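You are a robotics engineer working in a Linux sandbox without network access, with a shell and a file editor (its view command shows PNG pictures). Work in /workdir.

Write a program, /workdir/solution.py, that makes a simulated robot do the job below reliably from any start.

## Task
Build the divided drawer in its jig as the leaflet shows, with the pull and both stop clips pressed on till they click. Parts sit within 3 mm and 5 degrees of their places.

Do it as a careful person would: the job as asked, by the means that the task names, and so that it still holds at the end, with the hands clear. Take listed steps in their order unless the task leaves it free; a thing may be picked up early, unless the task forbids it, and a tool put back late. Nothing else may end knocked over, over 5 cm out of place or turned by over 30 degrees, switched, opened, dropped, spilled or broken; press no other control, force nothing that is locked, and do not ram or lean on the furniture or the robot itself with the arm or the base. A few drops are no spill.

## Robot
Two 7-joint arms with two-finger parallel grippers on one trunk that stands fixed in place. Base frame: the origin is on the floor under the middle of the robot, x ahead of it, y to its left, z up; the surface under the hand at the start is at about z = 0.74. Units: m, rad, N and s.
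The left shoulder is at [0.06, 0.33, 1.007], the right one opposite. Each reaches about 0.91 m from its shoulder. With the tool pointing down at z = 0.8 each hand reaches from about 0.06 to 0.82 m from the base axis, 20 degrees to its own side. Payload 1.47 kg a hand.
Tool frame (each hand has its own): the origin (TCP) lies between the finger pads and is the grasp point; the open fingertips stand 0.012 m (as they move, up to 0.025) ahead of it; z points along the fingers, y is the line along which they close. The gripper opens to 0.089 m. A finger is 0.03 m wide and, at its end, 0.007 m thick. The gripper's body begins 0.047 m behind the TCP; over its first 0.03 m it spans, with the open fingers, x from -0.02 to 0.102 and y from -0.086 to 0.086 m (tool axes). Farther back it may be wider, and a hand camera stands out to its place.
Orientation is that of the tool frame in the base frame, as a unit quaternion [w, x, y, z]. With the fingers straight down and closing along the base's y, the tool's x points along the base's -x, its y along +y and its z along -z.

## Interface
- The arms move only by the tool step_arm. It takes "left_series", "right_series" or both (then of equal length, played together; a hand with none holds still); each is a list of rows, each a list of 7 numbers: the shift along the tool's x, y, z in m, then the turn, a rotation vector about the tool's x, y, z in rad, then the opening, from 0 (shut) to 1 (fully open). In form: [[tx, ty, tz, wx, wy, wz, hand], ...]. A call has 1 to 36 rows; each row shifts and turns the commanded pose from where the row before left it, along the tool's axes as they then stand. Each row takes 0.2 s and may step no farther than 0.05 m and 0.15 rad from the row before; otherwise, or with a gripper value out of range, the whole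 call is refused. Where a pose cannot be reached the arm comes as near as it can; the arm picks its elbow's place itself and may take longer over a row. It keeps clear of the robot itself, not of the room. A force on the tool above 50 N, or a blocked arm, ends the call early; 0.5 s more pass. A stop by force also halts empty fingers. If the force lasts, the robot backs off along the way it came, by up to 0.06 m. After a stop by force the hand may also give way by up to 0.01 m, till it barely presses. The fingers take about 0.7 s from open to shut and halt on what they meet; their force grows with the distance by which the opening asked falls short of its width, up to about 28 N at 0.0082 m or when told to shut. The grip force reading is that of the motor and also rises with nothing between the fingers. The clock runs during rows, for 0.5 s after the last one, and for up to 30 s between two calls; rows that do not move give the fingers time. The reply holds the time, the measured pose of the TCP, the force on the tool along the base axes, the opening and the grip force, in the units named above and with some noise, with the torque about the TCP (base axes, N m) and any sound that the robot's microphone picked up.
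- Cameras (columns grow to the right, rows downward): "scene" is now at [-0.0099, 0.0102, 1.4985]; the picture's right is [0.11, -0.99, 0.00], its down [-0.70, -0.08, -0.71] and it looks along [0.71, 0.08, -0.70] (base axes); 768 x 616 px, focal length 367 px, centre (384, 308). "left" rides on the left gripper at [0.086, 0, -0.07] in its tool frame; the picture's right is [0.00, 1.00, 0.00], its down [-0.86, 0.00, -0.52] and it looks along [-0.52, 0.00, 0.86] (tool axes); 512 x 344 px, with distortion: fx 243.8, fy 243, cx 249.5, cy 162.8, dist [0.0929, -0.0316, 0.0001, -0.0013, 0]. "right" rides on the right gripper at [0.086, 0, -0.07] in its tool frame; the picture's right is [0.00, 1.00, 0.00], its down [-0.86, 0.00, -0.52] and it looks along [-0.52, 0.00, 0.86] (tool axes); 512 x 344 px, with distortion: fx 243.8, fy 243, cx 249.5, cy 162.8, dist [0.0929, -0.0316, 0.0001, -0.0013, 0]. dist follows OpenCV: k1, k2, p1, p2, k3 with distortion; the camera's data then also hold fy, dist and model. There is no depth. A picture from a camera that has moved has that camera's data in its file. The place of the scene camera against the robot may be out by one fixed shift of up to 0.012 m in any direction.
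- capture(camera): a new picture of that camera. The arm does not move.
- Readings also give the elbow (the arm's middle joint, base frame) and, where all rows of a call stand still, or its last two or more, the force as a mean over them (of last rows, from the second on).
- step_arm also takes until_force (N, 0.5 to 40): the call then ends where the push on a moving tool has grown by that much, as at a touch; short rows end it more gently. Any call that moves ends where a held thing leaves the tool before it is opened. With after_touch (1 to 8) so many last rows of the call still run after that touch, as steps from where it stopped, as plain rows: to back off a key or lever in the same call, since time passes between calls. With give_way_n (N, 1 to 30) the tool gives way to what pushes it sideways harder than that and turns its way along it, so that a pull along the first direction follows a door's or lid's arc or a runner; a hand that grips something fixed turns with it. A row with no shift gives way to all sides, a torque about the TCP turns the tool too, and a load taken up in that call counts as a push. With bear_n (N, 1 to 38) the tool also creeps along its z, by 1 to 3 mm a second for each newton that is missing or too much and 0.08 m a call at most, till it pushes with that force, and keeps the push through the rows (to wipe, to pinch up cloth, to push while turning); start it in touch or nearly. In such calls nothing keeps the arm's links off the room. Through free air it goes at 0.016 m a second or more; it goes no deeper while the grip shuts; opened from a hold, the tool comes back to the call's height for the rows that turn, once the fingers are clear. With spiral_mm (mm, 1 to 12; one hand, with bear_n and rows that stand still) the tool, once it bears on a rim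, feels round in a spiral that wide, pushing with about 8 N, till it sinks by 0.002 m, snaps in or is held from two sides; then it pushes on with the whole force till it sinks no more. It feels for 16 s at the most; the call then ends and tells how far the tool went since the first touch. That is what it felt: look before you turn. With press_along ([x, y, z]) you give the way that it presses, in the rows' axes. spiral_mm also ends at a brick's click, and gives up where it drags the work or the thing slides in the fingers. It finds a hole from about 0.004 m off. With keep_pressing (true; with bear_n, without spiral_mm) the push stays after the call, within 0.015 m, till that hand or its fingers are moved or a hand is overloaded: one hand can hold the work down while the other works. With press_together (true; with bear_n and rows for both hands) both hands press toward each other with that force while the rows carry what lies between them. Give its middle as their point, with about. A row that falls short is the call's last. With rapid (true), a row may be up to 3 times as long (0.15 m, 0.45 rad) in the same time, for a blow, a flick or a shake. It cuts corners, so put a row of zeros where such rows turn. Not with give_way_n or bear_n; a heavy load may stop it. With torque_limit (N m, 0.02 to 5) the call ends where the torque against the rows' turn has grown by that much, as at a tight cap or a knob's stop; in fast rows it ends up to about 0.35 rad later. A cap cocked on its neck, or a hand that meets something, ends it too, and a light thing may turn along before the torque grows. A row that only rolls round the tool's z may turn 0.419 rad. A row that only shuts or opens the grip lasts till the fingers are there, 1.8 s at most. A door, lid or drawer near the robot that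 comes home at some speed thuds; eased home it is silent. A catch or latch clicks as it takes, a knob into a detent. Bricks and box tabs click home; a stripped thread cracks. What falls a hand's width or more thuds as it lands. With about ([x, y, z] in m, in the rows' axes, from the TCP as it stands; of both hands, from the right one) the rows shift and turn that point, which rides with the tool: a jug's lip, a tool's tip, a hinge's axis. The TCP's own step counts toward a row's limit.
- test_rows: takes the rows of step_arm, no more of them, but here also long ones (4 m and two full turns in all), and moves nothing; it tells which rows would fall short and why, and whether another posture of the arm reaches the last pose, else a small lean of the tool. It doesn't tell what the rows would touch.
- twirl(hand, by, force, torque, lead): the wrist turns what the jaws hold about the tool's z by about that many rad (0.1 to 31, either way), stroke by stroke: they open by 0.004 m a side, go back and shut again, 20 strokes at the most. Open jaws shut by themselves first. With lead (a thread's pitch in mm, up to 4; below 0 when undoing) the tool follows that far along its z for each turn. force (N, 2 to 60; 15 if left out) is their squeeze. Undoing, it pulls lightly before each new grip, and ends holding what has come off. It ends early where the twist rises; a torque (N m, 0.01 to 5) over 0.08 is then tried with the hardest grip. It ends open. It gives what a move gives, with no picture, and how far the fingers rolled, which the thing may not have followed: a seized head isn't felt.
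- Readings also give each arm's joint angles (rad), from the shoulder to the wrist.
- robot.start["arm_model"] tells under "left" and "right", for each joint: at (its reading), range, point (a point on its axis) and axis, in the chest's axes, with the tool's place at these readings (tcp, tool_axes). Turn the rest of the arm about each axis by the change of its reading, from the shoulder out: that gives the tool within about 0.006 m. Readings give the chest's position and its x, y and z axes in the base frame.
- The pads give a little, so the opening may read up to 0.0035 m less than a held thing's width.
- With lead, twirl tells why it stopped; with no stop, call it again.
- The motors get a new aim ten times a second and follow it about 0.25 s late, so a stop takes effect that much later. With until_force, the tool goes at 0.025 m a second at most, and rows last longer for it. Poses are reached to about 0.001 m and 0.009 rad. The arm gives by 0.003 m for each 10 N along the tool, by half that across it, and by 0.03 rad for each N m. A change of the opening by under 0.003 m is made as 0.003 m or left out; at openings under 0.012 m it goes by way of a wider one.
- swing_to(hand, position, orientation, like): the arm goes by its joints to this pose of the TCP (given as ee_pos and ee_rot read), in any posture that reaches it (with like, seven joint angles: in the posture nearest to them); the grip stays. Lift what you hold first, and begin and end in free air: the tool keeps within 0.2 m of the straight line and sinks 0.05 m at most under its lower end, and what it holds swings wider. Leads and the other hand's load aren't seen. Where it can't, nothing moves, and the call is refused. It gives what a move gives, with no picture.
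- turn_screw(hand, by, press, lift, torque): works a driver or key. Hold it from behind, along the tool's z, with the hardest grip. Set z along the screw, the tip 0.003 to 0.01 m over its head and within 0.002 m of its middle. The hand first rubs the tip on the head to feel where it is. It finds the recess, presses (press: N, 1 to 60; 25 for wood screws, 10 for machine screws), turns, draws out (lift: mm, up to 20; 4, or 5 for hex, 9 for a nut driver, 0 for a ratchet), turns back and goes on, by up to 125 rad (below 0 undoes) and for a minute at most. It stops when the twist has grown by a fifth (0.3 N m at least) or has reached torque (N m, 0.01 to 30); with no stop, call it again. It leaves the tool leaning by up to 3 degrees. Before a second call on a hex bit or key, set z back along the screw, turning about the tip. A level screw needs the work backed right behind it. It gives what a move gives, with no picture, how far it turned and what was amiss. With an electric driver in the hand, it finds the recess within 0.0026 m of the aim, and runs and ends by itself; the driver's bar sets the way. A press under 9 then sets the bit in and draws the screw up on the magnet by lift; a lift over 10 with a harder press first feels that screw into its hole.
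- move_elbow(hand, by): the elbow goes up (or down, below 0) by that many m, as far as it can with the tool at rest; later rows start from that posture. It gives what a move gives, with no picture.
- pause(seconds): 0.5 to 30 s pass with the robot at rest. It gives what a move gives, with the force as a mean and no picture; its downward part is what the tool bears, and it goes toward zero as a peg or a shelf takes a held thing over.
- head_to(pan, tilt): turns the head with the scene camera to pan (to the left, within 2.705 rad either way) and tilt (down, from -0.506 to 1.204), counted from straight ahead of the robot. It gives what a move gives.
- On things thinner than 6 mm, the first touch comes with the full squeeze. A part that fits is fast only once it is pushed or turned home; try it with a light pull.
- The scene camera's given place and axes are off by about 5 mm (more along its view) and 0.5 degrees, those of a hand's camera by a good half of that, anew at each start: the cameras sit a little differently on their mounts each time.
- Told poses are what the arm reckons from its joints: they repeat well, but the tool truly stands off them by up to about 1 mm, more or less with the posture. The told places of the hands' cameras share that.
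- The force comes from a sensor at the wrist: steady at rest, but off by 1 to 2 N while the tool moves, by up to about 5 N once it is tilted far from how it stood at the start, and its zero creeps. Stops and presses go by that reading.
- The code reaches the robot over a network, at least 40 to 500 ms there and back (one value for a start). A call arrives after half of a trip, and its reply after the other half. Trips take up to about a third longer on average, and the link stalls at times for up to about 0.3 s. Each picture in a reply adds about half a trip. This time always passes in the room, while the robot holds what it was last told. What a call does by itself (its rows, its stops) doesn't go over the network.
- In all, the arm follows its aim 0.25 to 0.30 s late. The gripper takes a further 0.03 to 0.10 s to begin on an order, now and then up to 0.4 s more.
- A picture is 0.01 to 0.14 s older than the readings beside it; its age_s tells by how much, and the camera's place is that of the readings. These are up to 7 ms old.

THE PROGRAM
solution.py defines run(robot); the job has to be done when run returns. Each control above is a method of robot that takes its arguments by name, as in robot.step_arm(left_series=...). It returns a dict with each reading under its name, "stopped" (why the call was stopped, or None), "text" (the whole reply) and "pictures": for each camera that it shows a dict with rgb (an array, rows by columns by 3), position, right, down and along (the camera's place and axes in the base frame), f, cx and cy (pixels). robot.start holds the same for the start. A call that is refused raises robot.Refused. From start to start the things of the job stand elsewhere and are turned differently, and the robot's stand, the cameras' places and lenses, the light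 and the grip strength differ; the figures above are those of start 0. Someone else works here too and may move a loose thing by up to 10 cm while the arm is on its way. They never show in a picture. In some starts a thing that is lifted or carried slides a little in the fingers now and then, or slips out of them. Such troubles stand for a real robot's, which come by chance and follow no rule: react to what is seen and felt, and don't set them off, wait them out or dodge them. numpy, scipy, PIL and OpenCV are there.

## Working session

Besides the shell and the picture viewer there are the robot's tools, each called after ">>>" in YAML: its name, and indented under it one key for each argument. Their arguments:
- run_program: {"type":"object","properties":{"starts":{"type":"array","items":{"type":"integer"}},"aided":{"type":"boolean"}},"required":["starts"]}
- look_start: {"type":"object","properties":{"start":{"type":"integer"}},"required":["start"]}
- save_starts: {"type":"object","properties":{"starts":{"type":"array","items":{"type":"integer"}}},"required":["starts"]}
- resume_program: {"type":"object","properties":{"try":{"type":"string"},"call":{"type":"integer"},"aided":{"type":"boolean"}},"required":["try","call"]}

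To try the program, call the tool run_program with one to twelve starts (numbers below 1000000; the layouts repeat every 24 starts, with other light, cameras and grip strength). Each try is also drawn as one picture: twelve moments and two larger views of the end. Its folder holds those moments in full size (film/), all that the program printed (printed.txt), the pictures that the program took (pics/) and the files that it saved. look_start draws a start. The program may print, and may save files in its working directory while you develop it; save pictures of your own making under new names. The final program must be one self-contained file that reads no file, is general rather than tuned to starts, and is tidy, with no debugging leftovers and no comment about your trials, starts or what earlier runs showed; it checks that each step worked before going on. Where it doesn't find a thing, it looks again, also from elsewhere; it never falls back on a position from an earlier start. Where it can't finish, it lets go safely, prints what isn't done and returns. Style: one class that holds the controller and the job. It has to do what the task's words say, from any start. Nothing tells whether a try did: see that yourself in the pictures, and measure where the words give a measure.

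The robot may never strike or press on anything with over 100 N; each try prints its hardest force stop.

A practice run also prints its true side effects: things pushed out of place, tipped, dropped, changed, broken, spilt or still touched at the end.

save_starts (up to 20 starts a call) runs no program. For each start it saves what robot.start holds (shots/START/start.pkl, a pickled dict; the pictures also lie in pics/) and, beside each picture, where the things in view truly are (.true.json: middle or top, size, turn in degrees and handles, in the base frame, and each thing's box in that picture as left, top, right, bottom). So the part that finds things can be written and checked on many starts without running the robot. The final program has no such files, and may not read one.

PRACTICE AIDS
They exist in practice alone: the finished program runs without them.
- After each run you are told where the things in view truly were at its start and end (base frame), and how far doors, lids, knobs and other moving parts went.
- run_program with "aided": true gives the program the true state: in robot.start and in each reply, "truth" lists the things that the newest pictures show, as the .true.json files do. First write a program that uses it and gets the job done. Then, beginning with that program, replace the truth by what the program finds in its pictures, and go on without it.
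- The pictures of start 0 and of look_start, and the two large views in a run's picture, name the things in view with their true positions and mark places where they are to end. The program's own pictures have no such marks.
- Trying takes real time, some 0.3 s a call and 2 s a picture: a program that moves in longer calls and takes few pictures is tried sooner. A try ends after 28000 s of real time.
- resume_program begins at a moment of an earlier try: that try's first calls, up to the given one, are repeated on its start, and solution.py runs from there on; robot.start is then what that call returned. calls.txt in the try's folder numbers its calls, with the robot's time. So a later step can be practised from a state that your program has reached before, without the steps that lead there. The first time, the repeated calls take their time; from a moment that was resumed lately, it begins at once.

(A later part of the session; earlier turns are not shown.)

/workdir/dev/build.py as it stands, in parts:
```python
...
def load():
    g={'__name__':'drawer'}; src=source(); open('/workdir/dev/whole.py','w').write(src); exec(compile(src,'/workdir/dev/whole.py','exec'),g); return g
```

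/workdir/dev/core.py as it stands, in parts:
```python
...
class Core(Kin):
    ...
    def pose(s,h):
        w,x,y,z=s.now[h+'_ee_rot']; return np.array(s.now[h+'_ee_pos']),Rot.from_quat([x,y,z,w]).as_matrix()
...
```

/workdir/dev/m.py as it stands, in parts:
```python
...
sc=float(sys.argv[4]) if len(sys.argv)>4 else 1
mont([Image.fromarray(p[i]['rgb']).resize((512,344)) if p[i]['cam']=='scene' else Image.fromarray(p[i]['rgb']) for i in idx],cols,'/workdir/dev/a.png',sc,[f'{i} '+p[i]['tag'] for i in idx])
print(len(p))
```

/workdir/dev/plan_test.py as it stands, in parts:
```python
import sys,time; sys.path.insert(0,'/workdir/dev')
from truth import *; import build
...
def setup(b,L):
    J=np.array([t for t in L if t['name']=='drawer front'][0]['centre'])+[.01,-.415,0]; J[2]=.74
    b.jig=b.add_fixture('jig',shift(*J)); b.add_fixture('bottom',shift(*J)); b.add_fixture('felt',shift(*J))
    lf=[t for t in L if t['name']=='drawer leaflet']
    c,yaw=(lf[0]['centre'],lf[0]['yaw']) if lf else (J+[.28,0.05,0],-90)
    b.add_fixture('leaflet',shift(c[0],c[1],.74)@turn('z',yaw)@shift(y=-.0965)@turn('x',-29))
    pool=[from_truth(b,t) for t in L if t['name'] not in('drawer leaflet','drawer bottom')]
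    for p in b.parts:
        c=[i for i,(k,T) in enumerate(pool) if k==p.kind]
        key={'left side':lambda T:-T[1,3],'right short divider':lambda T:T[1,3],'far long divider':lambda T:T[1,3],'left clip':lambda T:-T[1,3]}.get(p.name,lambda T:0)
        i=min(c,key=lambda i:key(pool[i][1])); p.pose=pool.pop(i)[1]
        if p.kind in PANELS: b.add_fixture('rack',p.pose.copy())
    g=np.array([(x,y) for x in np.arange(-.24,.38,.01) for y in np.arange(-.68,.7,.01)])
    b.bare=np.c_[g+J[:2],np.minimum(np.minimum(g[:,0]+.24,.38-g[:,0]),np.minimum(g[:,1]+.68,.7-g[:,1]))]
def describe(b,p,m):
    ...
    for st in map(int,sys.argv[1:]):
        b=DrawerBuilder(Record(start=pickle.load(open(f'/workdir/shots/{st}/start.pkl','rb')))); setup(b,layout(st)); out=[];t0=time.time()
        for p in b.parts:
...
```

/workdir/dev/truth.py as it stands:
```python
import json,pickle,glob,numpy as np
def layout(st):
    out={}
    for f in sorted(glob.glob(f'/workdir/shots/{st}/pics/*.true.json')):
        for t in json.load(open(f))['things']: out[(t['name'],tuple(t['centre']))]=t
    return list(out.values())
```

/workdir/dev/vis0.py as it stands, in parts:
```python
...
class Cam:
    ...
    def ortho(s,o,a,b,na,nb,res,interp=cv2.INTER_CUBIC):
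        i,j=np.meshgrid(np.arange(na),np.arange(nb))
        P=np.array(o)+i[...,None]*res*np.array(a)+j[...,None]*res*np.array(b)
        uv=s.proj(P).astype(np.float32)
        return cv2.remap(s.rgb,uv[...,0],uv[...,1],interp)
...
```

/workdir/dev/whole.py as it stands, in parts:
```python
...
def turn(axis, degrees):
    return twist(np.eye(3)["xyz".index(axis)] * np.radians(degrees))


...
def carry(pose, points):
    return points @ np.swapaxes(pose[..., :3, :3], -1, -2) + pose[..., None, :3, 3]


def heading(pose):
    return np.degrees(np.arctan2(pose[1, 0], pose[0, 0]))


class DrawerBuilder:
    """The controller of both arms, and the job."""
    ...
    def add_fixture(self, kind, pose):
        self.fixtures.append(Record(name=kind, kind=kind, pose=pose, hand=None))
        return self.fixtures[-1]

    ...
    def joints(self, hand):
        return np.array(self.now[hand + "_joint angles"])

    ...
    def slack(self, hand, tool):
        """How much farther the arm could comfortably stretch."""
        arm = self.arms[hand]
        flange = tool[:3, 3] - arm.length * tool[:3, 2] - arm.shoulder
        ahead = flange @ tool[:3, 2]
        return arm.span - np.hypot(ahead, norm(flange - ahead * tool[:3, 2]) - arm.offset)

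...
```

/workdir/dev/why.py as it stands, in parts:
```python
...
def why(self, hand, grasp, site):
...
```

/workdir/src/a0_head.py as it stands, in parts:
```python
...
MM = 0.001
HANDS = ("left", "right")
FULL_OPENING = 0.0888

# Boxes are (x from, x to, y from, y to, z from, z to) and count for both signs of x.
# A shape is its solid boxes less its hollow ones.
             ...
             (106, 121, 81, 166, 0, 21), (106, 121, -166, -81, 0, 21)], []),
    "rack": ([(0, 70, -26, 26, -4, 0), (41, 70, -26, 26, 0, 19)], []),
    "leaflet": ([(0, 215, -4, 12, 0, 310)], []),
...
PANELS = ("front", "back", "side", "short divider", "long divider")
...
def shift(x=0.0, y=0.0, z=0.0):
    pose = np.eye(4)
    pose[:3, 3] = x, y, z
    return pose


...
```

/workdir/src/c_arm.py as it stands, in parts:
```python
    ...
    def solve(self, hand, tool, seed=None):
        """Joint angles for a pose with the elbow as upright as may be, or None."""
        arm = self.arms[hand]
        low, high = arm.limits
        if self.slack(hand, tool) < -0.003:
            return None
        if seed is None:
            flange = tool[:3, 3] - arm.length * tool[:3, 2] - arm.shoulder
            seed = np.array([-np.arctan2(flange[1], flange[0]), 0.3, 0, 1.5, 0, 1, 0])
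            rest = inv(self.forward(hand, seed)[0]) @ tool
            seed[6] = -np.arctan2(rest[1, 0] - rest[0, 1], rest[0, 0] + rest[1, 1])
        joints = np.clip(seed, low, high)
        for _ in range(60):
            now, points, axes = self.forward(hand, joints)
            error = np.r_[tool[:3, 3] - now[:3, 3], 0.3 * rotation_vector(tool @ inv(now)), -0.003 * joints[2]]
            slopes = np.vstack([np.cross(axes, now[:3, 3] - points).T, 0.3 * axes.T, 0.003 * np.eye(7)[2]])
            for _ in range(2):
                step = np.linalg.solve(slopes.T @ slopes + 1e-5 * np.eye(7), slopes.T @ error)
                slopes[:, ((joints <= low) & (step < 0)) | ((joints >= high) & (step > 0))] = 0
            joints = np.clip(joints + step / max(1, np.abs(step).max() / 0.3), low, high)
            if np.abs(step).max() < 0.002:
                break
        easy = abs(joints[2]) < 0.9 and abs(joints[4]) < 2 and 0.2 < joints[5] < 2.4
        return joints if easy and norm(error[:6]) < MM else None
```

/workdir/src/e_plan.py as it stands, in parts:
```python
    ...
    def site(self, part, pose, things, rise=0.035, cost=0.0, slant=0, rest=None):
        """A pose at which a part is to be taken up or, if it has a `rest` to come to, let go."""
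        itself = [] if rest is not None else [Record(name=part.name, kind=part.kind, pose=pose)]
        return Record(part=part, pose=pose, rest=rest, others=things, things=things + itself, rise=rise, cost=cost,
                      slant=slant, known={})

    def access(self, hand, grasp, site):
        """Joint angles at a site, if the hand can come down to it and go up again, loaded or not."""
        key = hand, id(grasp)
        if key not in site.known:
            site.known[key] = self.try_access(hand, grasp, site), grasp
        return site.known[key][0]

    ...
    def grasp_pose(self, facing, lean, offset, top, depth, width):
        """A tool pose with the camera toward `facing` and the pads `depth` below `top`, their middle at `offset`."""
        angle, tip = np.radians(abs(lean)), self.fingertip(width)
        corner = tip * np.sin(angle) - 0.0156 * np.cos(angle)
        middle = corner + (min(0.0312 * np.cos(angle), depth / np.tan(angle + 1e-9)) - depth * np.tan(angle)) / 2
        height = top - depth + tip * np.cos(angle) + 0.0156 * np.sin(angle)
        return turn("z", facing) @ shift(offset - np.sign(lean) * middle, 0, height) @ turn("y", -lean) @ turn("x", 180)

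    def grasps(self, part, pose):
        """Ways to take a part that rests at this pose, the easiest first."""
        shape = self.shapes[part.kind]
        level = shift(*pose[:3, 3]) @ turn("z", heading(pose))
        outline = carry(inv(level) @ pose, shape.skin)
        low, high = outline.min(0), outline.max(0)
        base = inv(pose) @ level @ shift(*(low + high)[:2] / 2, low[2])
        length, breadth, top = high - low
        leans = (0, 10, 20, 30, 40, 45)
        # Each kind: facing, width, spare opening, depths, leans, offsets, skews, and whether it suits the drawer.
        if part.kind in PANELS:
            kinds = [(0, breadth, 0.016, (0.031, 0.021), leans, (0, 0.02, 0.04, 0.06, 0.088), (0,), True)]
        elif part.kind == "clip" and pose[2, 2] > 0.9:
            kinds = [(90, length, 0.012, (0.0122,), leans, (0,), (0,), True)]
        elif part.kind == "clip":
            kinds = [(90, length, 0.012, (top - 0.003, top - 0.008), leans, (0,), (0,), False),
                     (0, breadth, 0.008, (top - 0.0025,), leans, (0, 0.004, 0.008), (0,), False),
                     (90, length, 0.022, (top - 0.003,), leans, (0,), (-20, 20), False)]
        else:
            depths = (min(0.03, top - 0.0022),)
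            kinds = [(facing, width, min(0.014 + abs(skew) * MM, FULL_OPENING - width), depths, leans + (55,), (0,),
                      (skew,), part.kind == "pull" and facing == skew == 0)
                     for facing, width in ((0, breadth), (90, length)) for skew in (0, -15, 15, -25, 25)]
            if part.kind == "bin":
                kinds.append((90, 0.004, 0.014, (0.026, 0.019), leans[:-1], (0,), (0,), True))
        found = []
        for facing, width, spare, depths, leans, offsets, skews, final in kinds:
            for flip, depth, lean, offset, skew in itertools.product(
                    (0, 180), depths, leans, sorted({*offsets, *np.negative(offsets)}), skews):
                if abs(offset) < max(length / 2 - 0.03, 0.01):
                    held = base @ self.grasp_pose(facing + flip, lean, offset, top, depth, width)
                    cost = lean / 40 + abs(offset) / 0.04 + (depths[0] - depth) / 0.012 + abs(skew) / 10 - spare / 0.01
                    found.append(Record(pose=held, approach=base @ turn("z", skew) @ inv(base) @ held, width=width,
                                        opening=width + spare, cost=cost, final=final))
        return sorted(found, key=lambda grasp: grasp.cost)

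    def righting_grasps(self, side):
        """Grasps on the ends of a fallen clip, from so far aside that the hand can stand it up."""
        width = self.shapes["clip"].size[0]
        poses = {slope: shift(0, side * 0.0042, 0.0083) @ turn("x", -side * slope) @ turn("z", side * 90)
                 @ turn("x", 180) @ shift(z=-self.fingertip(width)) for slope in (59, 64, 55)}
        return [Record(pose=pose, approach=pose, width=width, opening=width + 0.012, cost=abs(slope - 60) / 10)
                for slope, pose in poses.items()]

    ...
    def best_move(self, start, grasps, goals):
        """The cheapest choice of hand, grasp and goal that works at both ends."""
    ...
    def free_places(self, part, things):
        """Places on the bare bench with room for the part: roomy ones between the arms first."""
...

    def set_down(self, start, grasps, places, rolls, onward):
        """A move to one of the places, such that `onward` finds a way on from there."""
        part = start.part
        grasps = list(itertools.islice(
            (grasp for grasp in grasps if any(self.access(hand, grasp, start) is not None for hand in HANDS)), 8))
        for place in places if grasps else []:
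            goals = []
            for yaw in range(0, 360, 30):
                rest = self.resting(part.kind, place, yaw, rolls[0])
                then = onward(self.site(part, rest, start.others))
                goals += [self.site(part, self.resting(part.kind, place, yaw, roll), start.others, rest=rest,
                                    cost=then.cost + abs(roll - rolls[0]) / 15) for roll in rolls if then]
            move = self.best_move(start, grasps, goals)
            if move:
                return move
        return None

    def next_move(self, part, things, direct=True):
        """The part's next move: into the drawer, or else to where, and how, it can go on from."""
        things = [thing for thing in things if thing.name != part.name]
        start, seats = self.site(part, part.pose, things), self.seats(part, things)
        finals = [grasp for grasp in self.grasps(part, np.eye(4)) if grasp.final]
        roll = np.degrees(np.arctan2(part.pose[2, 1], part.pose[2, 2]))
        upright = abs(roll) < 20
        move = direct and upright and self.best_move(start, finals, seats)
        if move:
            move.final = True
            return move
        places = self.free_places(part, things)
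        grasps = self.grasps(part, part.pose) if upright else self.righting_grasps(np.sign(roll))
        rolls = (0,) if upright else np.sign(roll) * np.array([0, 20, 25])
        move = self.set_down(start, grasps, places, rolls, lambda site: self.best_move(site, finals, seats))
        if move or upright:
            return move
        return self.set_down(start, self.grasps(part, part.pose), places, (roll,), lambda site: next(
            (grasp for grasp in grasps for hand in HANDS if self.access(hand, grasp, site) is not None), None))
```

```bash
cd /workdir; python3 - <<'E'
s=open('src/c_arm.py').read()
s=s.replace("easy = abs(joints[2]) < 0.9 and abs(joints[4]) < 2 and 0.2 < joints[5] < 2.4","easy = abs(joints[2]) < 0.9 and abs(joints[4]) < 2.2 and -1.4 < joints[5] < 2.4")
open('src/c_arm.py','w').write(s)
s=open('src/e_plan.py').read()
s=s.replace("(0, breadth, 0.008, (top - 0.0025,), leans, (0, 0.004, 0.008), (0,), False),","(0, breadth, 0.008, (top - 0.0025,), leans, (0, 0.004, 0.008, 0.012), (0,), False),")
s=s.replace('''depths, leans + (55,), (0,),
                      (skew,), part.kind == "pull" and facing == skew == 0)''','''depths, leans + (55,),
                      (0, 0.012, 0.024), (skew,), part.kind == "pull" and facing == skew == 0)''')
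s=s.replace('''            for flip, depth, lean, offset, skew in itertools.product(
                    (0, 180), depths, leans, sorted({*offsets, *np.negative(offsets)}), skews):
                if abs(offset) < max(length / 2 - 0.03, 0.01):
                    held = base @ self.grasp_pose(facing + flip, lean, offset, top, depth, width)
                    cost = lean / 40 + abs(offset) / 0.04 + (depths[0] - depth) / 0.012 + abs(skew) / 10 - spare / 0.01
                    found.append(Record(pose=held, approach=base @ turn("z", skew) @ inv(base) @ held, width=width,
                                        opening=width + spare, cost=cost, final=final))''','''            for flip, depth, lean, offset, skew in itertools.product((0, 180), depths, leans, offsets, skews):
                if offset <= max((breadth if facing else length) / 2 - 0.012, 0.012):
                    held = base @ self.grasp_pose(facing + flip, lean, -offset, top, depth, width)
                    cost = lean / 40 + offset / 0.04 + (depths[0] - depth) / 0.012 + abs(skew) / 10 - spare / 0.01
                    found.append(Record(pose=held, approach=base @ turn("z", skew) @ inv(base) @ held, width=width,
                                        opening=width + spare, cost=cost,
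                                        final=final and (part.kind in PANELS or offset == 0)))''')
s=s.replace("leans, (0, 0.02, 0.04, 0.06, 0.088), (0,), True)]","leans, (0, 0.02, 0.04, 0.06, 0.088),\n                      (0,), True)]")
a=s.index('    def next_move(self')
s=s[:a]+'''    def next_move(self, part, things, later=None):
        """The part's next move: into the drawer, or else to where it can go on from, now or among `later` things."""
        things, then = ([thing for thing in group if thing.name != part.name] for group in (things, later or things))
        start, seats = self.site(part, part.pose, things), self.seats(part, then)
        finals = [grasp for grasp in self.grasps(part, np.eye(4)) if grasp.final]
        roll = np.degrees(np.arctan2(part.pose[2, 1], part.pose[2, 2]))
        upright = abs(roll) < 20
        move = upright and not later and self.best_move(start, finals, seats)
        if move:
            move.final = True
            return move
        places = self.free_places(part, things + then)
        grasps = self.grasps(part, part.pose) if upright else self.righting_grasps(np.sign(roll))
        rolls = (0,) if upright else np.sign(roll) * np.array([0, 20, 25])
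        move = self.set_down(start, grasps, places, rolls, then, lambda site: self.best_move(site, finals, seats))
        if move or upright:
            return move
        return self.set_down(start, self.grasps(part, part.pose), places, (roll,), then, lambda site: next(
            (grasp for grasp in grasps for hand in HANDS if self.access(hand, grasp, site) is not None), None))

    def things_before(self, part):
        """The bench as it will be when a part's turn comes."""
        earlier = self.parts[:self.parts.index(part)]
        built = [Record(name=other.name, kind=other.kind, pose=self.jig.pose @ other.place) for other in earlier]
        return built + [thing for thing in self.things() if all(thing is not other for other in earlier)]

'''
s=s.replace("def set_down(self, start, grasps, places, rolls, onward):","def set_down(self, start, grasps, places, rolls, later, onward):")
s=s.replace("then = onward(self.site(part, rest, start.others))","then = onward(self.site(part, rest, later))")
s=s.replace("self.parts[:self.parts.index(part)]","list(itertools.takewhile(lambda other: other is not part, self.parts))")
open('src/e_plan.py','w').write(s)
s=open('dev/plan_test.py').read()
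s=s.replace('''        for p in b.parts:
            o=[]''','''        for p in b.parts[8:]:
            later=b.things_before(p)
            if not b.next_move(p,later):
                m=b.next_move(p,b.things(),later)
                out.append('EARLY(%s %s)'%(p.name,describe(b,p,m) if m else 'NONE'))
                if m: p.pose=m.goal.rest
        for p in b.parts:
            o=[]''')
open('dev/plan_test.py','w').write(s)
E
cat > dev/allplan.sh <<'E'
(timeout 560 python3 dev/plan_test.py 0 1 2 3 4 5 6 7 8 9 10 11 > dev/p1.txt 2>&1 &  timeout 560 python3 dev/plan_test.py 12 13 14 15 16 17 18 19 20 21 22 23 > dev/p2.txt 2>&1; wait); cat dev/p1.txt dev/p2.txt | sed -E 's/@-?[0-9]+,-?[0-9]+//g'
E
bash dev/allplan.sh
```

```text
0 [0.61 0.08] 11s L0 L0 L20 R0 R0 L0 L0 L0 R30 R10 R30>30w50+R0 R0 R55>-39w24+L0 L60>-39w24+R10
1 [ 0.41 -0.02] 10s L0 L0 R0 R0 L0 R0 L0 L0 R0 R0 R0 R10 R0>0w24+R60>-39w24+R0 R0>0w24+R60>-39w24+R0
2 [ 0.66 -0.02] 8s L40o33 L0 R20 R0 R0 L0 L10 L0 R20 R10 R30 L10 L0>0w24+L60>-39w24+L10 R60>-34w24+R10
3 [0.46 0.03] 9s EARLY(left clip NONE) L0 L0 R0 R0 L0 L0 L0 L0 R0 R0 R0 R0 NONE L60>-39w24+R0
4 [0.61 0.03] 11s EARLY(green bin NONE) L10 L0 R20 R0 R0 L0 L0 L0 NONE R10 R20 L0 L45>45w24+R60>-39w24+L0 R60>-39w24+R0
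5 [ 0.66 -0.02] 11s L40o33 L0 R20 R0 R0 L0 L10 L0 R20 R10 R0 R20skew>20w42+L0 L60>-39w24+L10 R0>0w24+L60>-39w24+R10
6 [ 0.51 -0.02] 11s L0 L0 R0 R0 R0 L0 L0 L0 R20 R30skew>30w50+L0 R0 L0 L0>0w24+R60>-39w24+R0 R60>-39w24+R0
7 [0.46 0.03] 9s L0 L0 R0 R0 L0 L0 L0 L0 R0 R0 R0 R10 R0>0w24+L60>-39w24+R0 R0>0w24+R55>-39w24+R0
8 [0.71 0.08] 9s EARLY(left clip R40>40w32) L30s10 L0 L45 R10 R20 L0 L20 L0 R45skew>45w50+L10 L20 R20 R0 R60>-39w24+L20 R60>-39w24+R30
9 [ 0.71 -0.07] 11s EARLY(left clip NONE) L40o13s18 L0 R20 R0 R0 L10 R45 L20 R40 R20 R40skew>40w50+R10 R0 NONE R60>-39w24+R20
10 [ 0.46 -0.07] 6s L0 L0 R0 R0 R0 R0 L0 L0 R0 R0 R0 L10 L60>-39w24+R0 R60>-39w24+L10
11 [ 0.71 -0.07] 11s EARLY(left clip NONE) L40o13s18 L0 R20 R0 R0 L10 R45 L20 R30 R20 R30skew>30w50+R10 R0 NONE L60>-39w24+R20
12 [ 0.66 -0.02] 9s L40o33 L0 R20 R0 R0 L0 L10 L0 R20skew>20w50+L10 R10 R0 R30 R60>-34w24+L10 R60>-34w24+R10
13 [0.71 0.03] 12s EARLY(left clip R0>0w24) L20s14 L0 R45 R0 R10 L0 L30 L0 R30skew>30w50+L10 R30 R10>10w50+R20 R0 L60>-39w24+L20 L60>-39w24+R30
14 [0.46 0.03] 9s L0 L0 R0 R0 L0 L0 L0 L0 R0 R0 R0 L10 R10>10w24+R55>-39w24+R0 R0>0w24+R60>-39w24+R0
15 [0.71 0.08] 14s L30s10 L0 L45 R10 R20 L0 L20 L0 R0>0w4+L10 R20skew>20w50+L20 R20 R30skew>30w42+R0 L60>-39w24+L20 R60>-39w24+L30
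16 [0.66 0.08] 9s L30 L0 L30 R0 R0 L0 L0 L0 R40 R20 R20 R0 L0>0w24+L60>-39w24+L10 R0>0w24+L60>-39w24+R20
17 [ 0.66 -0.12] 17s L45o32s8 L0 R0 R0 R0 L10 R20 L10 R20 R0 R30skew>30w50+R0 R0skew>0w42+R0 R0>0w32+L60>-39w24+R20 R0>0w24+L60>-39w24+R10
18 [ 0.66 -0.12] 15s L45o32s8 L0 R0 R0 R0 L10 R20 L10 R45skew>45w50+R10 R40 R45skew>45w50+R0 R0 R0>0w24+L60>-39w24+R20 R20>20w32+L60>-39w24+R10
19 [ 0.71 -0.02] 11s L30s16 L0 R30 R0 R0 L10 L45 L10 R30>30w4+L20 R20 R45skew>45w50+R10 R20 R60>-39w24+L20 L60>-39w24+R20
20 [0.56 0.03] 9s EARLY(yellow bin NONE) L0 L0 R10 R0 R0 L0 L0 L0 R10 NONE R20 R0 R0>0w24+L60>-39w24+L0 R55>-39w24+L10
21 [ 0.66 -0.02] 8s EARLY(left clip NONE) L40o33 L0 R20 R0 R0 L0 L10 L0 R20 R10 R0 R0skew>0w42+R0 NONE R60>-34w24+R10
22 [0.46 0.03] 11s L0 L0 R0 R0 L0 L0 L0 L0 R0 R0 R0 R0 L60>-39w24+L0 R0>0w24+R60>-39w24+R0
23 [ 0.61 -0.07] 9s L30 L0 R0 R0 R0 L0 L0 L0 R10 R0 R10skew>10w50+R0 R0 L60>-39w24+L10 R60>-39w24+R0
```

```bash
cd /workdir; cat > dev/t2.py <<'E'
import sys; sys.path.insert(0,'/workdir/dev')
from plan_test import *
import matplotlib; matplotlib.use('Agg'); import matplotlib.pyplot as plt
fig,ax=plt.subplots(1,5,figsize=(18,6))
for a,st in zip(ax,(3,9,11,18,21)):
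    b=DrawerBuilder(Record(start=pickle.load(open(f'/workdir/shots/{st}/start.pkl','rb')))); setup(b,layout(st))
    for t in b.things():
        if t.kind in('bench','trunk','leaflet'):continue
        for c in b.shapes[t.kind].cells:
            P=np.array(list(itertools.product(c[0:2],c[2:4],c[4:6]))); Q=carry(inv(b.jig.pose)@t.pose,P)*1e3
            h=cv2.convexHull(Q[:,:2].astype(np.float32))[:,0]
            a.fill(-h[:,1],h[:,0],alpha=.25,color='C1' if t.kind=='clip' else 'k' if Q[:,2].max()>10 else 'C0',lw=0)
    a.set_xlim(140,260);a.set_ylim(-150,150);a.set_aspect(1);a.set_title(f'{st} {b.jig.pose[:2,3].round(2)}')
    print(st,[((p.pose-b.jig.pose)[:2,3].round(3),round(heading(p.pose))) for p in b.parts[12:]])
plt.tight_layout();plt.savefig('dev/a.png',dpi=80)
E
python3 dev/t2.py
```

```text
Traceback (most recent call last):
  File "/workdir/dev/t2.py", line 3, in <module>
    import matplotlib; matplotlib.use('Agg'); import matplotlib.pyplot as plt
    ^^^^^^^^^^^^^^^^^
ModuleNotFoundError: No module named 'matplotlib'
```

```bash
cd /workdir; cat > dev/t2.py <<'E'
import sys; sys.path.insert(0,'/workdir/dev')
from plan_test import *
ims=[]
for st in (3,9,11,18,21):
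    im=np.full((900,330,3),255,np.uint8)
    b=DrawerBuilder(Record(start=pickle.load(open(f'/workdir/shots/{st}/start.pkl','rb')))); setup(b,layout(st))
    for t in b.things():
        if t.kind in('bench','trunk','leaflet'):continue
        for c in sorted(b.shapes[t.kind].cells,key=lambda c:c[5]):
            P=np.array(list(itertools.product(c[0:2],c[2:4],c[4:6]))); Q=carry(inv(b.jig.pose)@t.pose,P)*1e3
            h=cv2.convexHull(np.c_[(-Q[:,1]-140)*3,(150-Q[:,0])*3].astype(np.int32))
            cv2.fillConvexPoly(im,h,(0,120,255) if t.kind=='clip' else (90,90,90) if Q[:,2].max()>30 else (160,160,160) if Q[:,2].max()>10 else (255,220,200))
    ims.append(im)
    print(st,b.jig.pose[:2,3].round(2),[((p.pose-b.jig.pose)[:2,3].round(3),round(heading(p.pose))) for p in b.parts[12:]])
cv2.imwrite('dev/a.png',np.hstack(ims))
E
python3 dev/t2.py
```

```text
3 [0.46 0.03] [(array([-0.09 , -0.181]), 70), (array([-0.163, -0.218]), -91)]
9 [ 0.71 -0.07] [(array([-0.039, -0.181]), 79), (array([ 0.147, -0.505]), -106)]
11 [ 0.71 -0.07] [(array([ 0.069, -0.179]), 89), (array([-0.173, -0.29 ]), -164)]
18 [ 0.66 -0.12] [(array([-0.154, -0.161]), 105), (array([-0.023, -0.179]), 86)]
21 [ 0.66 -0.02] [(array([ 0.1  , -0.185]), -105), (array([-0.178, -0.4  ]), -79)]
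```

View /workdir/dev/a.png

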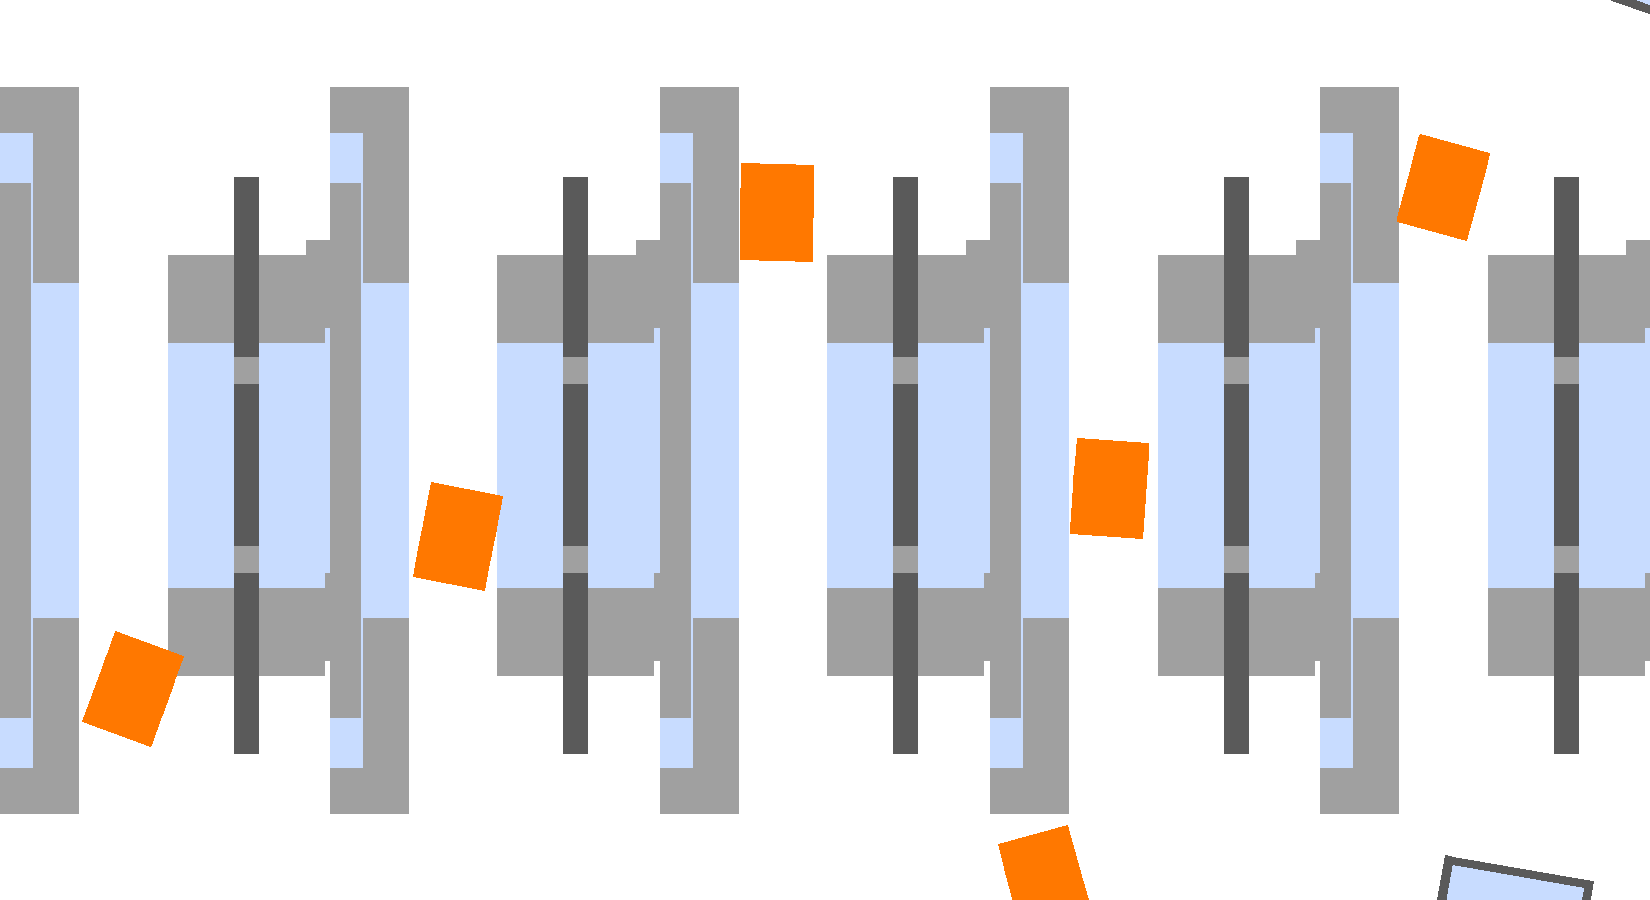

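```bash
cd /workdir; cat > dev/t2.py <<'E'
import sys; sys.path.insert(0,'/workdir/dev')
from vis0 import *
p=pickle.load(open('/workdir/runs/005_start1/pics.pkl','rb'))
J=np.array([.41,-.02,0]); ims=[]
for i,z,sg in ((12,.744,-1),(12,.762,-1),(13,.744,-1),(13,.762,-1),(0,.744,-1),(5,.762,1),(8,.762,1)):
    c=Cam(p[i]); y0=-.14 if sg<0 else .27
    im=c.ortho(J+[.13,y0,z],[0,-1,0],[-1,0,0],260,520,.0005).copy()
    for k in range(0,260,20): 
        cv2.line(im,(k,0),(k,519),(255,0,255),1) if k%40==0 else None
        if k%40==0: cv2.putText(im,str(round(y0*1e3-k/2)),(k+1,10),0,.3,(0,0,255))
    for k in range(20,520,40): cv2.line(im,(0,k),(259,k),(255,0,255),1); cv2.putText(im,str(130-k//2),(1,k-2),0,.3,(0,0,255))
    cv2.putText(im,f'{i} z{z}',(100,510),0,.5,(0,0,255)); ims.append(im)
cv2.imwrite('dev/a.png',np.hstack(ims)[...,::-1])
E
python3 dev/t2.py
```

```text
(no output)
```

View /workdir/dev/a.png

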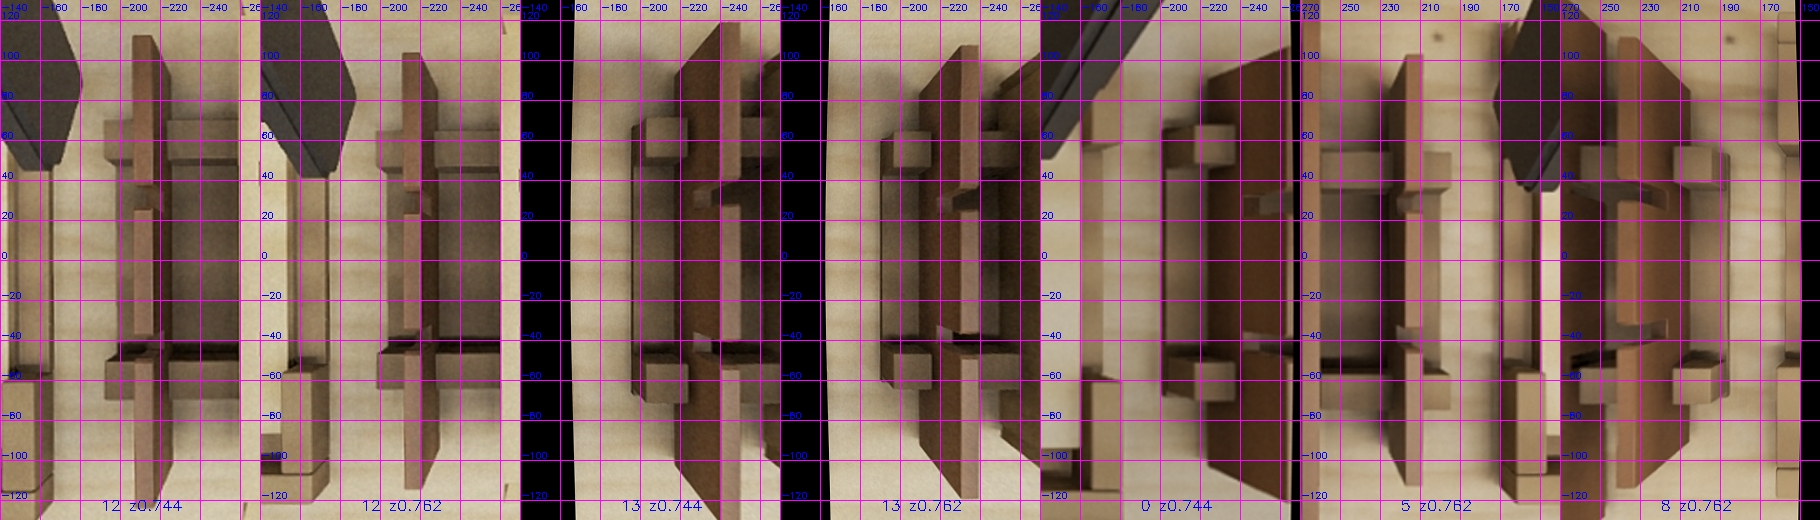

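```bash
cd /workdir; python3 - <<'E'
s=open('src/a0_head.py').read()
s=s.replace('''"rack": ([(0, 70, -26, 26, -4, 0), (41, 70, -26, 26, 0, 19)], []),''','''"rack": ([(0, 65, -24, 24, -4, 0), (45, 65, -24, 24, 0, 18.5)], []),''')
open('src/a0_head.py','w').write(s)
s=open('dev/plan_test.py').read()
s=s.replace("b.add_fixture('rack',p.pose.copy())","b.add_fixture('rack',shift(x=J[0]-p.pose[0,3]-(.01 if p.pose[1,3]>J[1] else 0))@p.pose)")
open('dev/plan_test.py','w').write(s)
s=open('src/e_plan.py').read()
a=s.index('    def grasps(self'); b=s.index('    def righting_grasps')
s=s[:a]+'''    def grasps(self, part, pose):
        """Ways to take a part that rests at this pose, the easiest first."""
        level = shift(*pose[:3, 3]) @ turn("z", heading(pose))
        outline = carry(inv(level) @ pose, self.shapes[part.kind].skin)
        top, leans, skews = outline[:, 2].max(), (0, 10, 20, 30, 40, 45), (0, -15, 15, -25, 25)
        # Each kind: facing, spare opening, depths (mm), leans, offsets (mm), skews, and whether it suits the drawer.
        if part.kind in PANELS:
            kinds = [(0, 16, (31, 21), leans, (0, 20, 40, 60, 88), (0,), True)]
        elif part.kind == "clip" and pose[2, 2] > 0.9:
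            kinds = [(90, 12, (12.2,), leans, (0,), (0,), True), (0, 12, (11,), leans, (0, 8), (0,), False)]
        elif part.kind == "clip":
            kinds = [(90, 12, (24, 19, 14), leans, (0,), (0, -20, 20), False),
                     (0, 8, (24.5, 13), leans, (0, 4, 8, 12), (0,), False)]
        else:
            depths = (30,) if part.kind == "bin" else (11.8,)
            kinds = [(facing, 14, depths, leans + (55,), (0, 12, 24), skews, False) for facing in (0, 90)]
            kinds.append((90, 14, (26, 19), leans[:-1], (0,), (0,), True) if part.kind == "bin"
                         else (0, 14, depths, leans, (0,), (0,), True))
        found = []
        for facing, spare, depths, leans, offsets, skews, final in kinds:
            for depth in depths:
                between = outline[outline[:, 2] > top - depth * MM]
                low, high = between.min(0), between.max(0)
                length, width = (high - low)[[1, 0] if facing else [0, 1]]
                if part.kind == "bin" and final:
                    width = PARTITION
                base = inv(pose) @ level @ shift(*(low + high)[:2] / 2)
                for flip, lean, offset, skew in itertools.product((0, 180), leans, offsets, skews):
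                    if offset * MM <= max(length / 2 - 0.012, 0.012):
                        held = base @ self.grasp_pose(facing + flip, lean, -offset * MM, top, depth * MM, width)
                        cost = lean / 40 + offset / 40 + (depths[0] - depth) / 12 + abs(skew) / 10 - spare / 10
                        found.append(Record(pose=held, approach=base @ turn("z", skew) @ inv(base) @ held, width=width,
                                            opening=min(width + (spare + abs(skew) / 2) * MM, FULL_OPENING),
                                            cost=cost, final=final))
        return sorted(found, key=lambda grasp: grasp.cost)

'''+s[b:]
open('src/e_plan.py','w').write(s)
s=open('src/a0_head.py').read()
s=s.replace("FULL_OPENING = 0.0888\n","FULL_OPENING = 0.0888\nPARTITION = 0.004\n")
open('src/a0_head.py','w').write(s)
E
bash dev/allplan.sh
```

```text
0 [0.61 0.08] 10s L0 L0 L20 R0 R0 L0 L0 L0 R30 R10 R30>30w50+R0 R0 R55>-39w24+L0 L60>-39w24+R10
1 [ 0.41 -0.02] 11s L0 L0 R0 R0 L0 R0 L0 L0 R0 R0 R0 R10 L0>0w24+L55>-39w24+L0 R0>0w32+L55>-39w24+L0
2 [ 0.66 -0.02] 8s L40o33 L0 R20 R0 R0 L0 L10 L0 R20 R10 R30 L10 L0>0w24+L60>-39w24+L10 R60>-34w24+R10
3 [0.46 0.03] 12s L0 L0 R0 R0 L0 L0 L0 L0 R0 R0 R0 R0 R45>45w14+R64>-30w24+R0 L60>-39w24+R0
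4 [0.61 0.03] 10s EARLY(green bin NONE) L10 L0 R20 R0 R0 L0 L0 L0 NONE R10 R20 L0 L10skew>10w24+L60>-39w24+L0 R60>-39w24+R0
5 [ 0.66 -0.02] 9s L40o33 L0 R20 R0 R0 L0 L10 L0 R20 R10 R0 R20>20w42+L0 L60>-39w24+L10 R0>0w24+L60>-39w24+R10
6 [ 0.51 -0.02] 10s L0 L0 R0 R0 R0 L0 L0 L0 R20 R30>30w50+L0 R0 L0 L0>0w24+R60>-39w24+R0 R60>-39w24+R0
7 [0.46 0.03] 9s L0 L0 R0 R0 L0 L0 L0 L0 R0 R0 R0 R10 R0>0w24+R64>-35w24+R0 R0>0w24+R55>-39w24+R0
8 [0.71 0.08] 8s EARLY(left clip R40>40w32) L30s10 L0 L45 R10 R20 L0 L20 L0 R45>45w76+L10 L20 R20 R0 R60>-39w24+L20 R60>-39w24+R30
9 [ 0.71 -0.07] 12s L40o13s18 L0 R20 R0 R0 L10 R45 L20 R40 R20 R55skew>55w50+R10 R0 R0>0w14+L60>-39w24+L30 R60>-39w24+R20
10 [ 0.46 -0.07] 6s L0 L0 R0 R0 R0 R0 L0 L0 R0 R0 R0 L10 L60>-39w24+R0 R60>-39w24+L10
11 [ 0.71 -0.07] 11s EARLY(left clip NONE) L40o13s18 L0 R20 R0 R0 L10 R45 L20 R30 R20 R45>45w50+R10 R0 NONE L60>-39w24+R20
12 [ 0.66 -0.02] 9s L40o33 L0 R20 R0 R0 L0 L10 L0 R30>30w50+L10 R10 R0 R30 R60>-34w24+L10 R60>-34w24+R10
13 [0.71 0.03] 13s EARLY(left clip R0>0w24) L20s14 L0 R45 R0 R10 L0 L30 L0 R40>40w50+L10 R30 R10>10w50+R20 R0 L60>-39w24+L20 L60>-39w24+R30
14 [0.46 0.03] 9s L0 L0 R0 R0 L0 L0 L0 L0 R0 R0 R0 L10 R10>10w24+R55>-39w24+R0 R0>0w24+R60>-39w24+R0
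15 [0.71 0.08] 13s L30s10 L0 L45 R10 R20 L0 L20 L0 R0>0w76+L10 R20>20w50+L20 R20 R30>30w42+R0 L60>-39w24+L20 R60>-39w24+L30
16 [0.66 0.08] 9s L30 L0 L30 R0 R0 L0 L0 L0 R40 R20 R20 R0 L0>0w24+L60>-39w24+L10 R0>0w24+L60>-39w24+R20
17 [ 0.66 -0.12] 13s L45o32s8 L0 R0 R0 R0 L10 R20 L10 R20 R0 R40>40w50+R0 R10 R0>0w32+L60>-39w24+R20 R0>0w24+L60>-39w24+R10
18 [ 0.66 -0.12] 14s EARLY(green bin NONE) L45o32s8 L0 R0 R0 R0 L10 R20 L10 NONE R40 R55>55w50+R0 R0 R0>0w24+L60>-39w24+R20 R10>10w32+L60>-39w24+R10
19 [ 0.71 -0.02] 10s L30s16 L0 R30 R0 R0 L10 L45 L10 R30>30w4+L20 R20 R55>55w50+R10 R20 R60>-39w24+L20 L60>-39w24+R20
20 [0.56 0.03] 9s EARLY(yellow bin NONE) L0 L0 R10 R0 R0 L0 L0 L0 R10 NONE R20 R0 R0>0w24+L60>-39w24+L0 R55>-39w24+L10
21 [ 0.66 -0.02] 10s L40o33 L0 R20 R0 R0 L0 L10 L0 R20 R10 R0 R0>0w42+R0 R30>30w27+L44>-35w24+L10 R60>-34w24+R10
22 [0.46 0.03] 11s L0 L0 R0 R0 L0 L0 L0 L0 R0 R0 R0 R0 L60>-39w24+L0 R0>0w24+R60>-39w24+R0
23 [ 0.61 -0.07] 9s L30 L0 R0 R0 R0 L0 L0 L0 R10 R0 R10>10w50+R0 R0 L60>-39w24+L10 R60>-39w24+R0
```

```bash
cd /workdir; python3 dev/why.py 18:8 11:12 21:12 | cut -c1-430; cat > dev/t2.py <<'E'
import sys; sys.path.insert(0,'/workdir/dev')
sys.argv=sys.argv[:1]
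from why import *
for st,i,f in((18,8,lambda g,w:w!='slack'),(11,12,lambda g,w:w!='slack' and g.width<.016)):
    b=DrawerBuilder(Record(start=pickle.load(open(f'/workdir/shots/{st}/start.pkl','rb')))); setup(b,layout(st))
    for p in b.parts[:i]: p.pose=b.jig.pose@p.place
    p=b.parts[i]; th=[t for t in b.things() if t is not p]; s=b.site(p,p.pose,th)
    for g in b.grasps(p,p.pose):
        w=why(b,'right',g,s); T=p.pose@g.approach
        if f(g,w): print(w,round(np.degrees(np.arccos(min(1,-T[2,2])))),round(heading(T)),((T-b.jig.pose)[:3,3]*1e3).round(),round(g.opening,3),round(b.slack('right',T),3))
E
python3 dev/t2.py | head -70
```

```text
== 18 green bin [ 0.265 -0.22 ] 176 jig [ 0.66 -0.12] leaf [array([0.184, 0.05 ])]
 pick left [('slack', 370)]
 seat left [('slack', 28), ('ok', 12)]
 pick right [('slack', 352), ('gap leaflet', 14), ('gap leaflet,green bin', 2), ('gap green bin', 2)]
 seat right [('slack', 24), ('ok', 16)]
== 11 left clip [ 0.069 -0.179] 89 jig [ 0.71 -0.07] leaf [array([0.184, 0.05 ])]
 pick left [('slack', 204)]
 seat left [('slack', 18), ('ok', 6)]
 pick right [('slack', 159), ('gap jig,bottom,rack,back,right side,blue bin', 10), ('gap jig,bottom,rack,back,right side,far long divider,blue bin', 7), ('gap jig,bottom,rack,back,right side', 3), ('gap jig,back,right side', 3), ('gap jig,bottom,right side', 3), ('gap jig,bottom,back,right side,far long divider', 3)]
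 seat right [('slack', 20), ('ok', 4)]
== 21 left clip [ 0.1   -0.185] -105 jig [ 0.66 -0.02] leaf [array([0.184, 0.05 ])]
 pick left [('slack', 204)]
 seat left [('slack', 14), ('ok', 10)]
 pick right [('slack', 85), ('gap bench,jig,rack', 16), ('gap jig,bottom,rack,back,right side', 10), ('gap jig,bottom,back,right side,blue bin', 10), ('gap jig', 9), ('ok', 8), ('gap jig,rack,back,right side,blue bin', 6)]
 seat right [('slack', 18), ('ok', 6)]
gap leaflet 45 -4 [ 252. -219.   41.] 0.064 0.005
gap leaflet 40 -4 [ 239. -218.   41.] 0.064 0.01
gap leaflet 55 -4 [ 256. -219.   40.] 0.064 0.01
gap leaflet 45 -4 [ 240. -218.   41.] 0.064 0.017
gap leaflet 55 -4 [ 244. -219.   40.] 0.064 0.022
gap leaflet 45 11 [ 252. -222.   41.] 0.072 0.003
gap leaflet 40 -19 [ 240. -212.   41.] 0.072 0.002
gap leaflet 40 11 [ 239. -225.   41.] 0.072 0.007
gap leaflet 55 -19 [ 256. -217.   40.] 0.072 0.006
gap leaflet 55 11 [ 256. -222.   40.] 0.072 0.009
gap leaflet 45 -19 [ 241. -212.   41.] 0.072 0.009
gap leaflet 45 11 [ 240. -225.   41.] 0.072 0.014
gap leaflet 55 -19 [ 245. -213.   40.] 0.072 0.017
gap leaflet 55 11 [ 244. -224.   40.] 0.072 0.02
gap leaflet,green bin 55 21 [ 256. -223.   40.] 0.076 0.003
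gap green bin 45 21 [ 242. -229.   41.] 0.076 0.006
gap leaflet,green bin 55 -29 [ 246. -210.   40.] 0.076 0.006
gap green bin 55 21 [ 245. -228.   40.] 0.076 0.014
```

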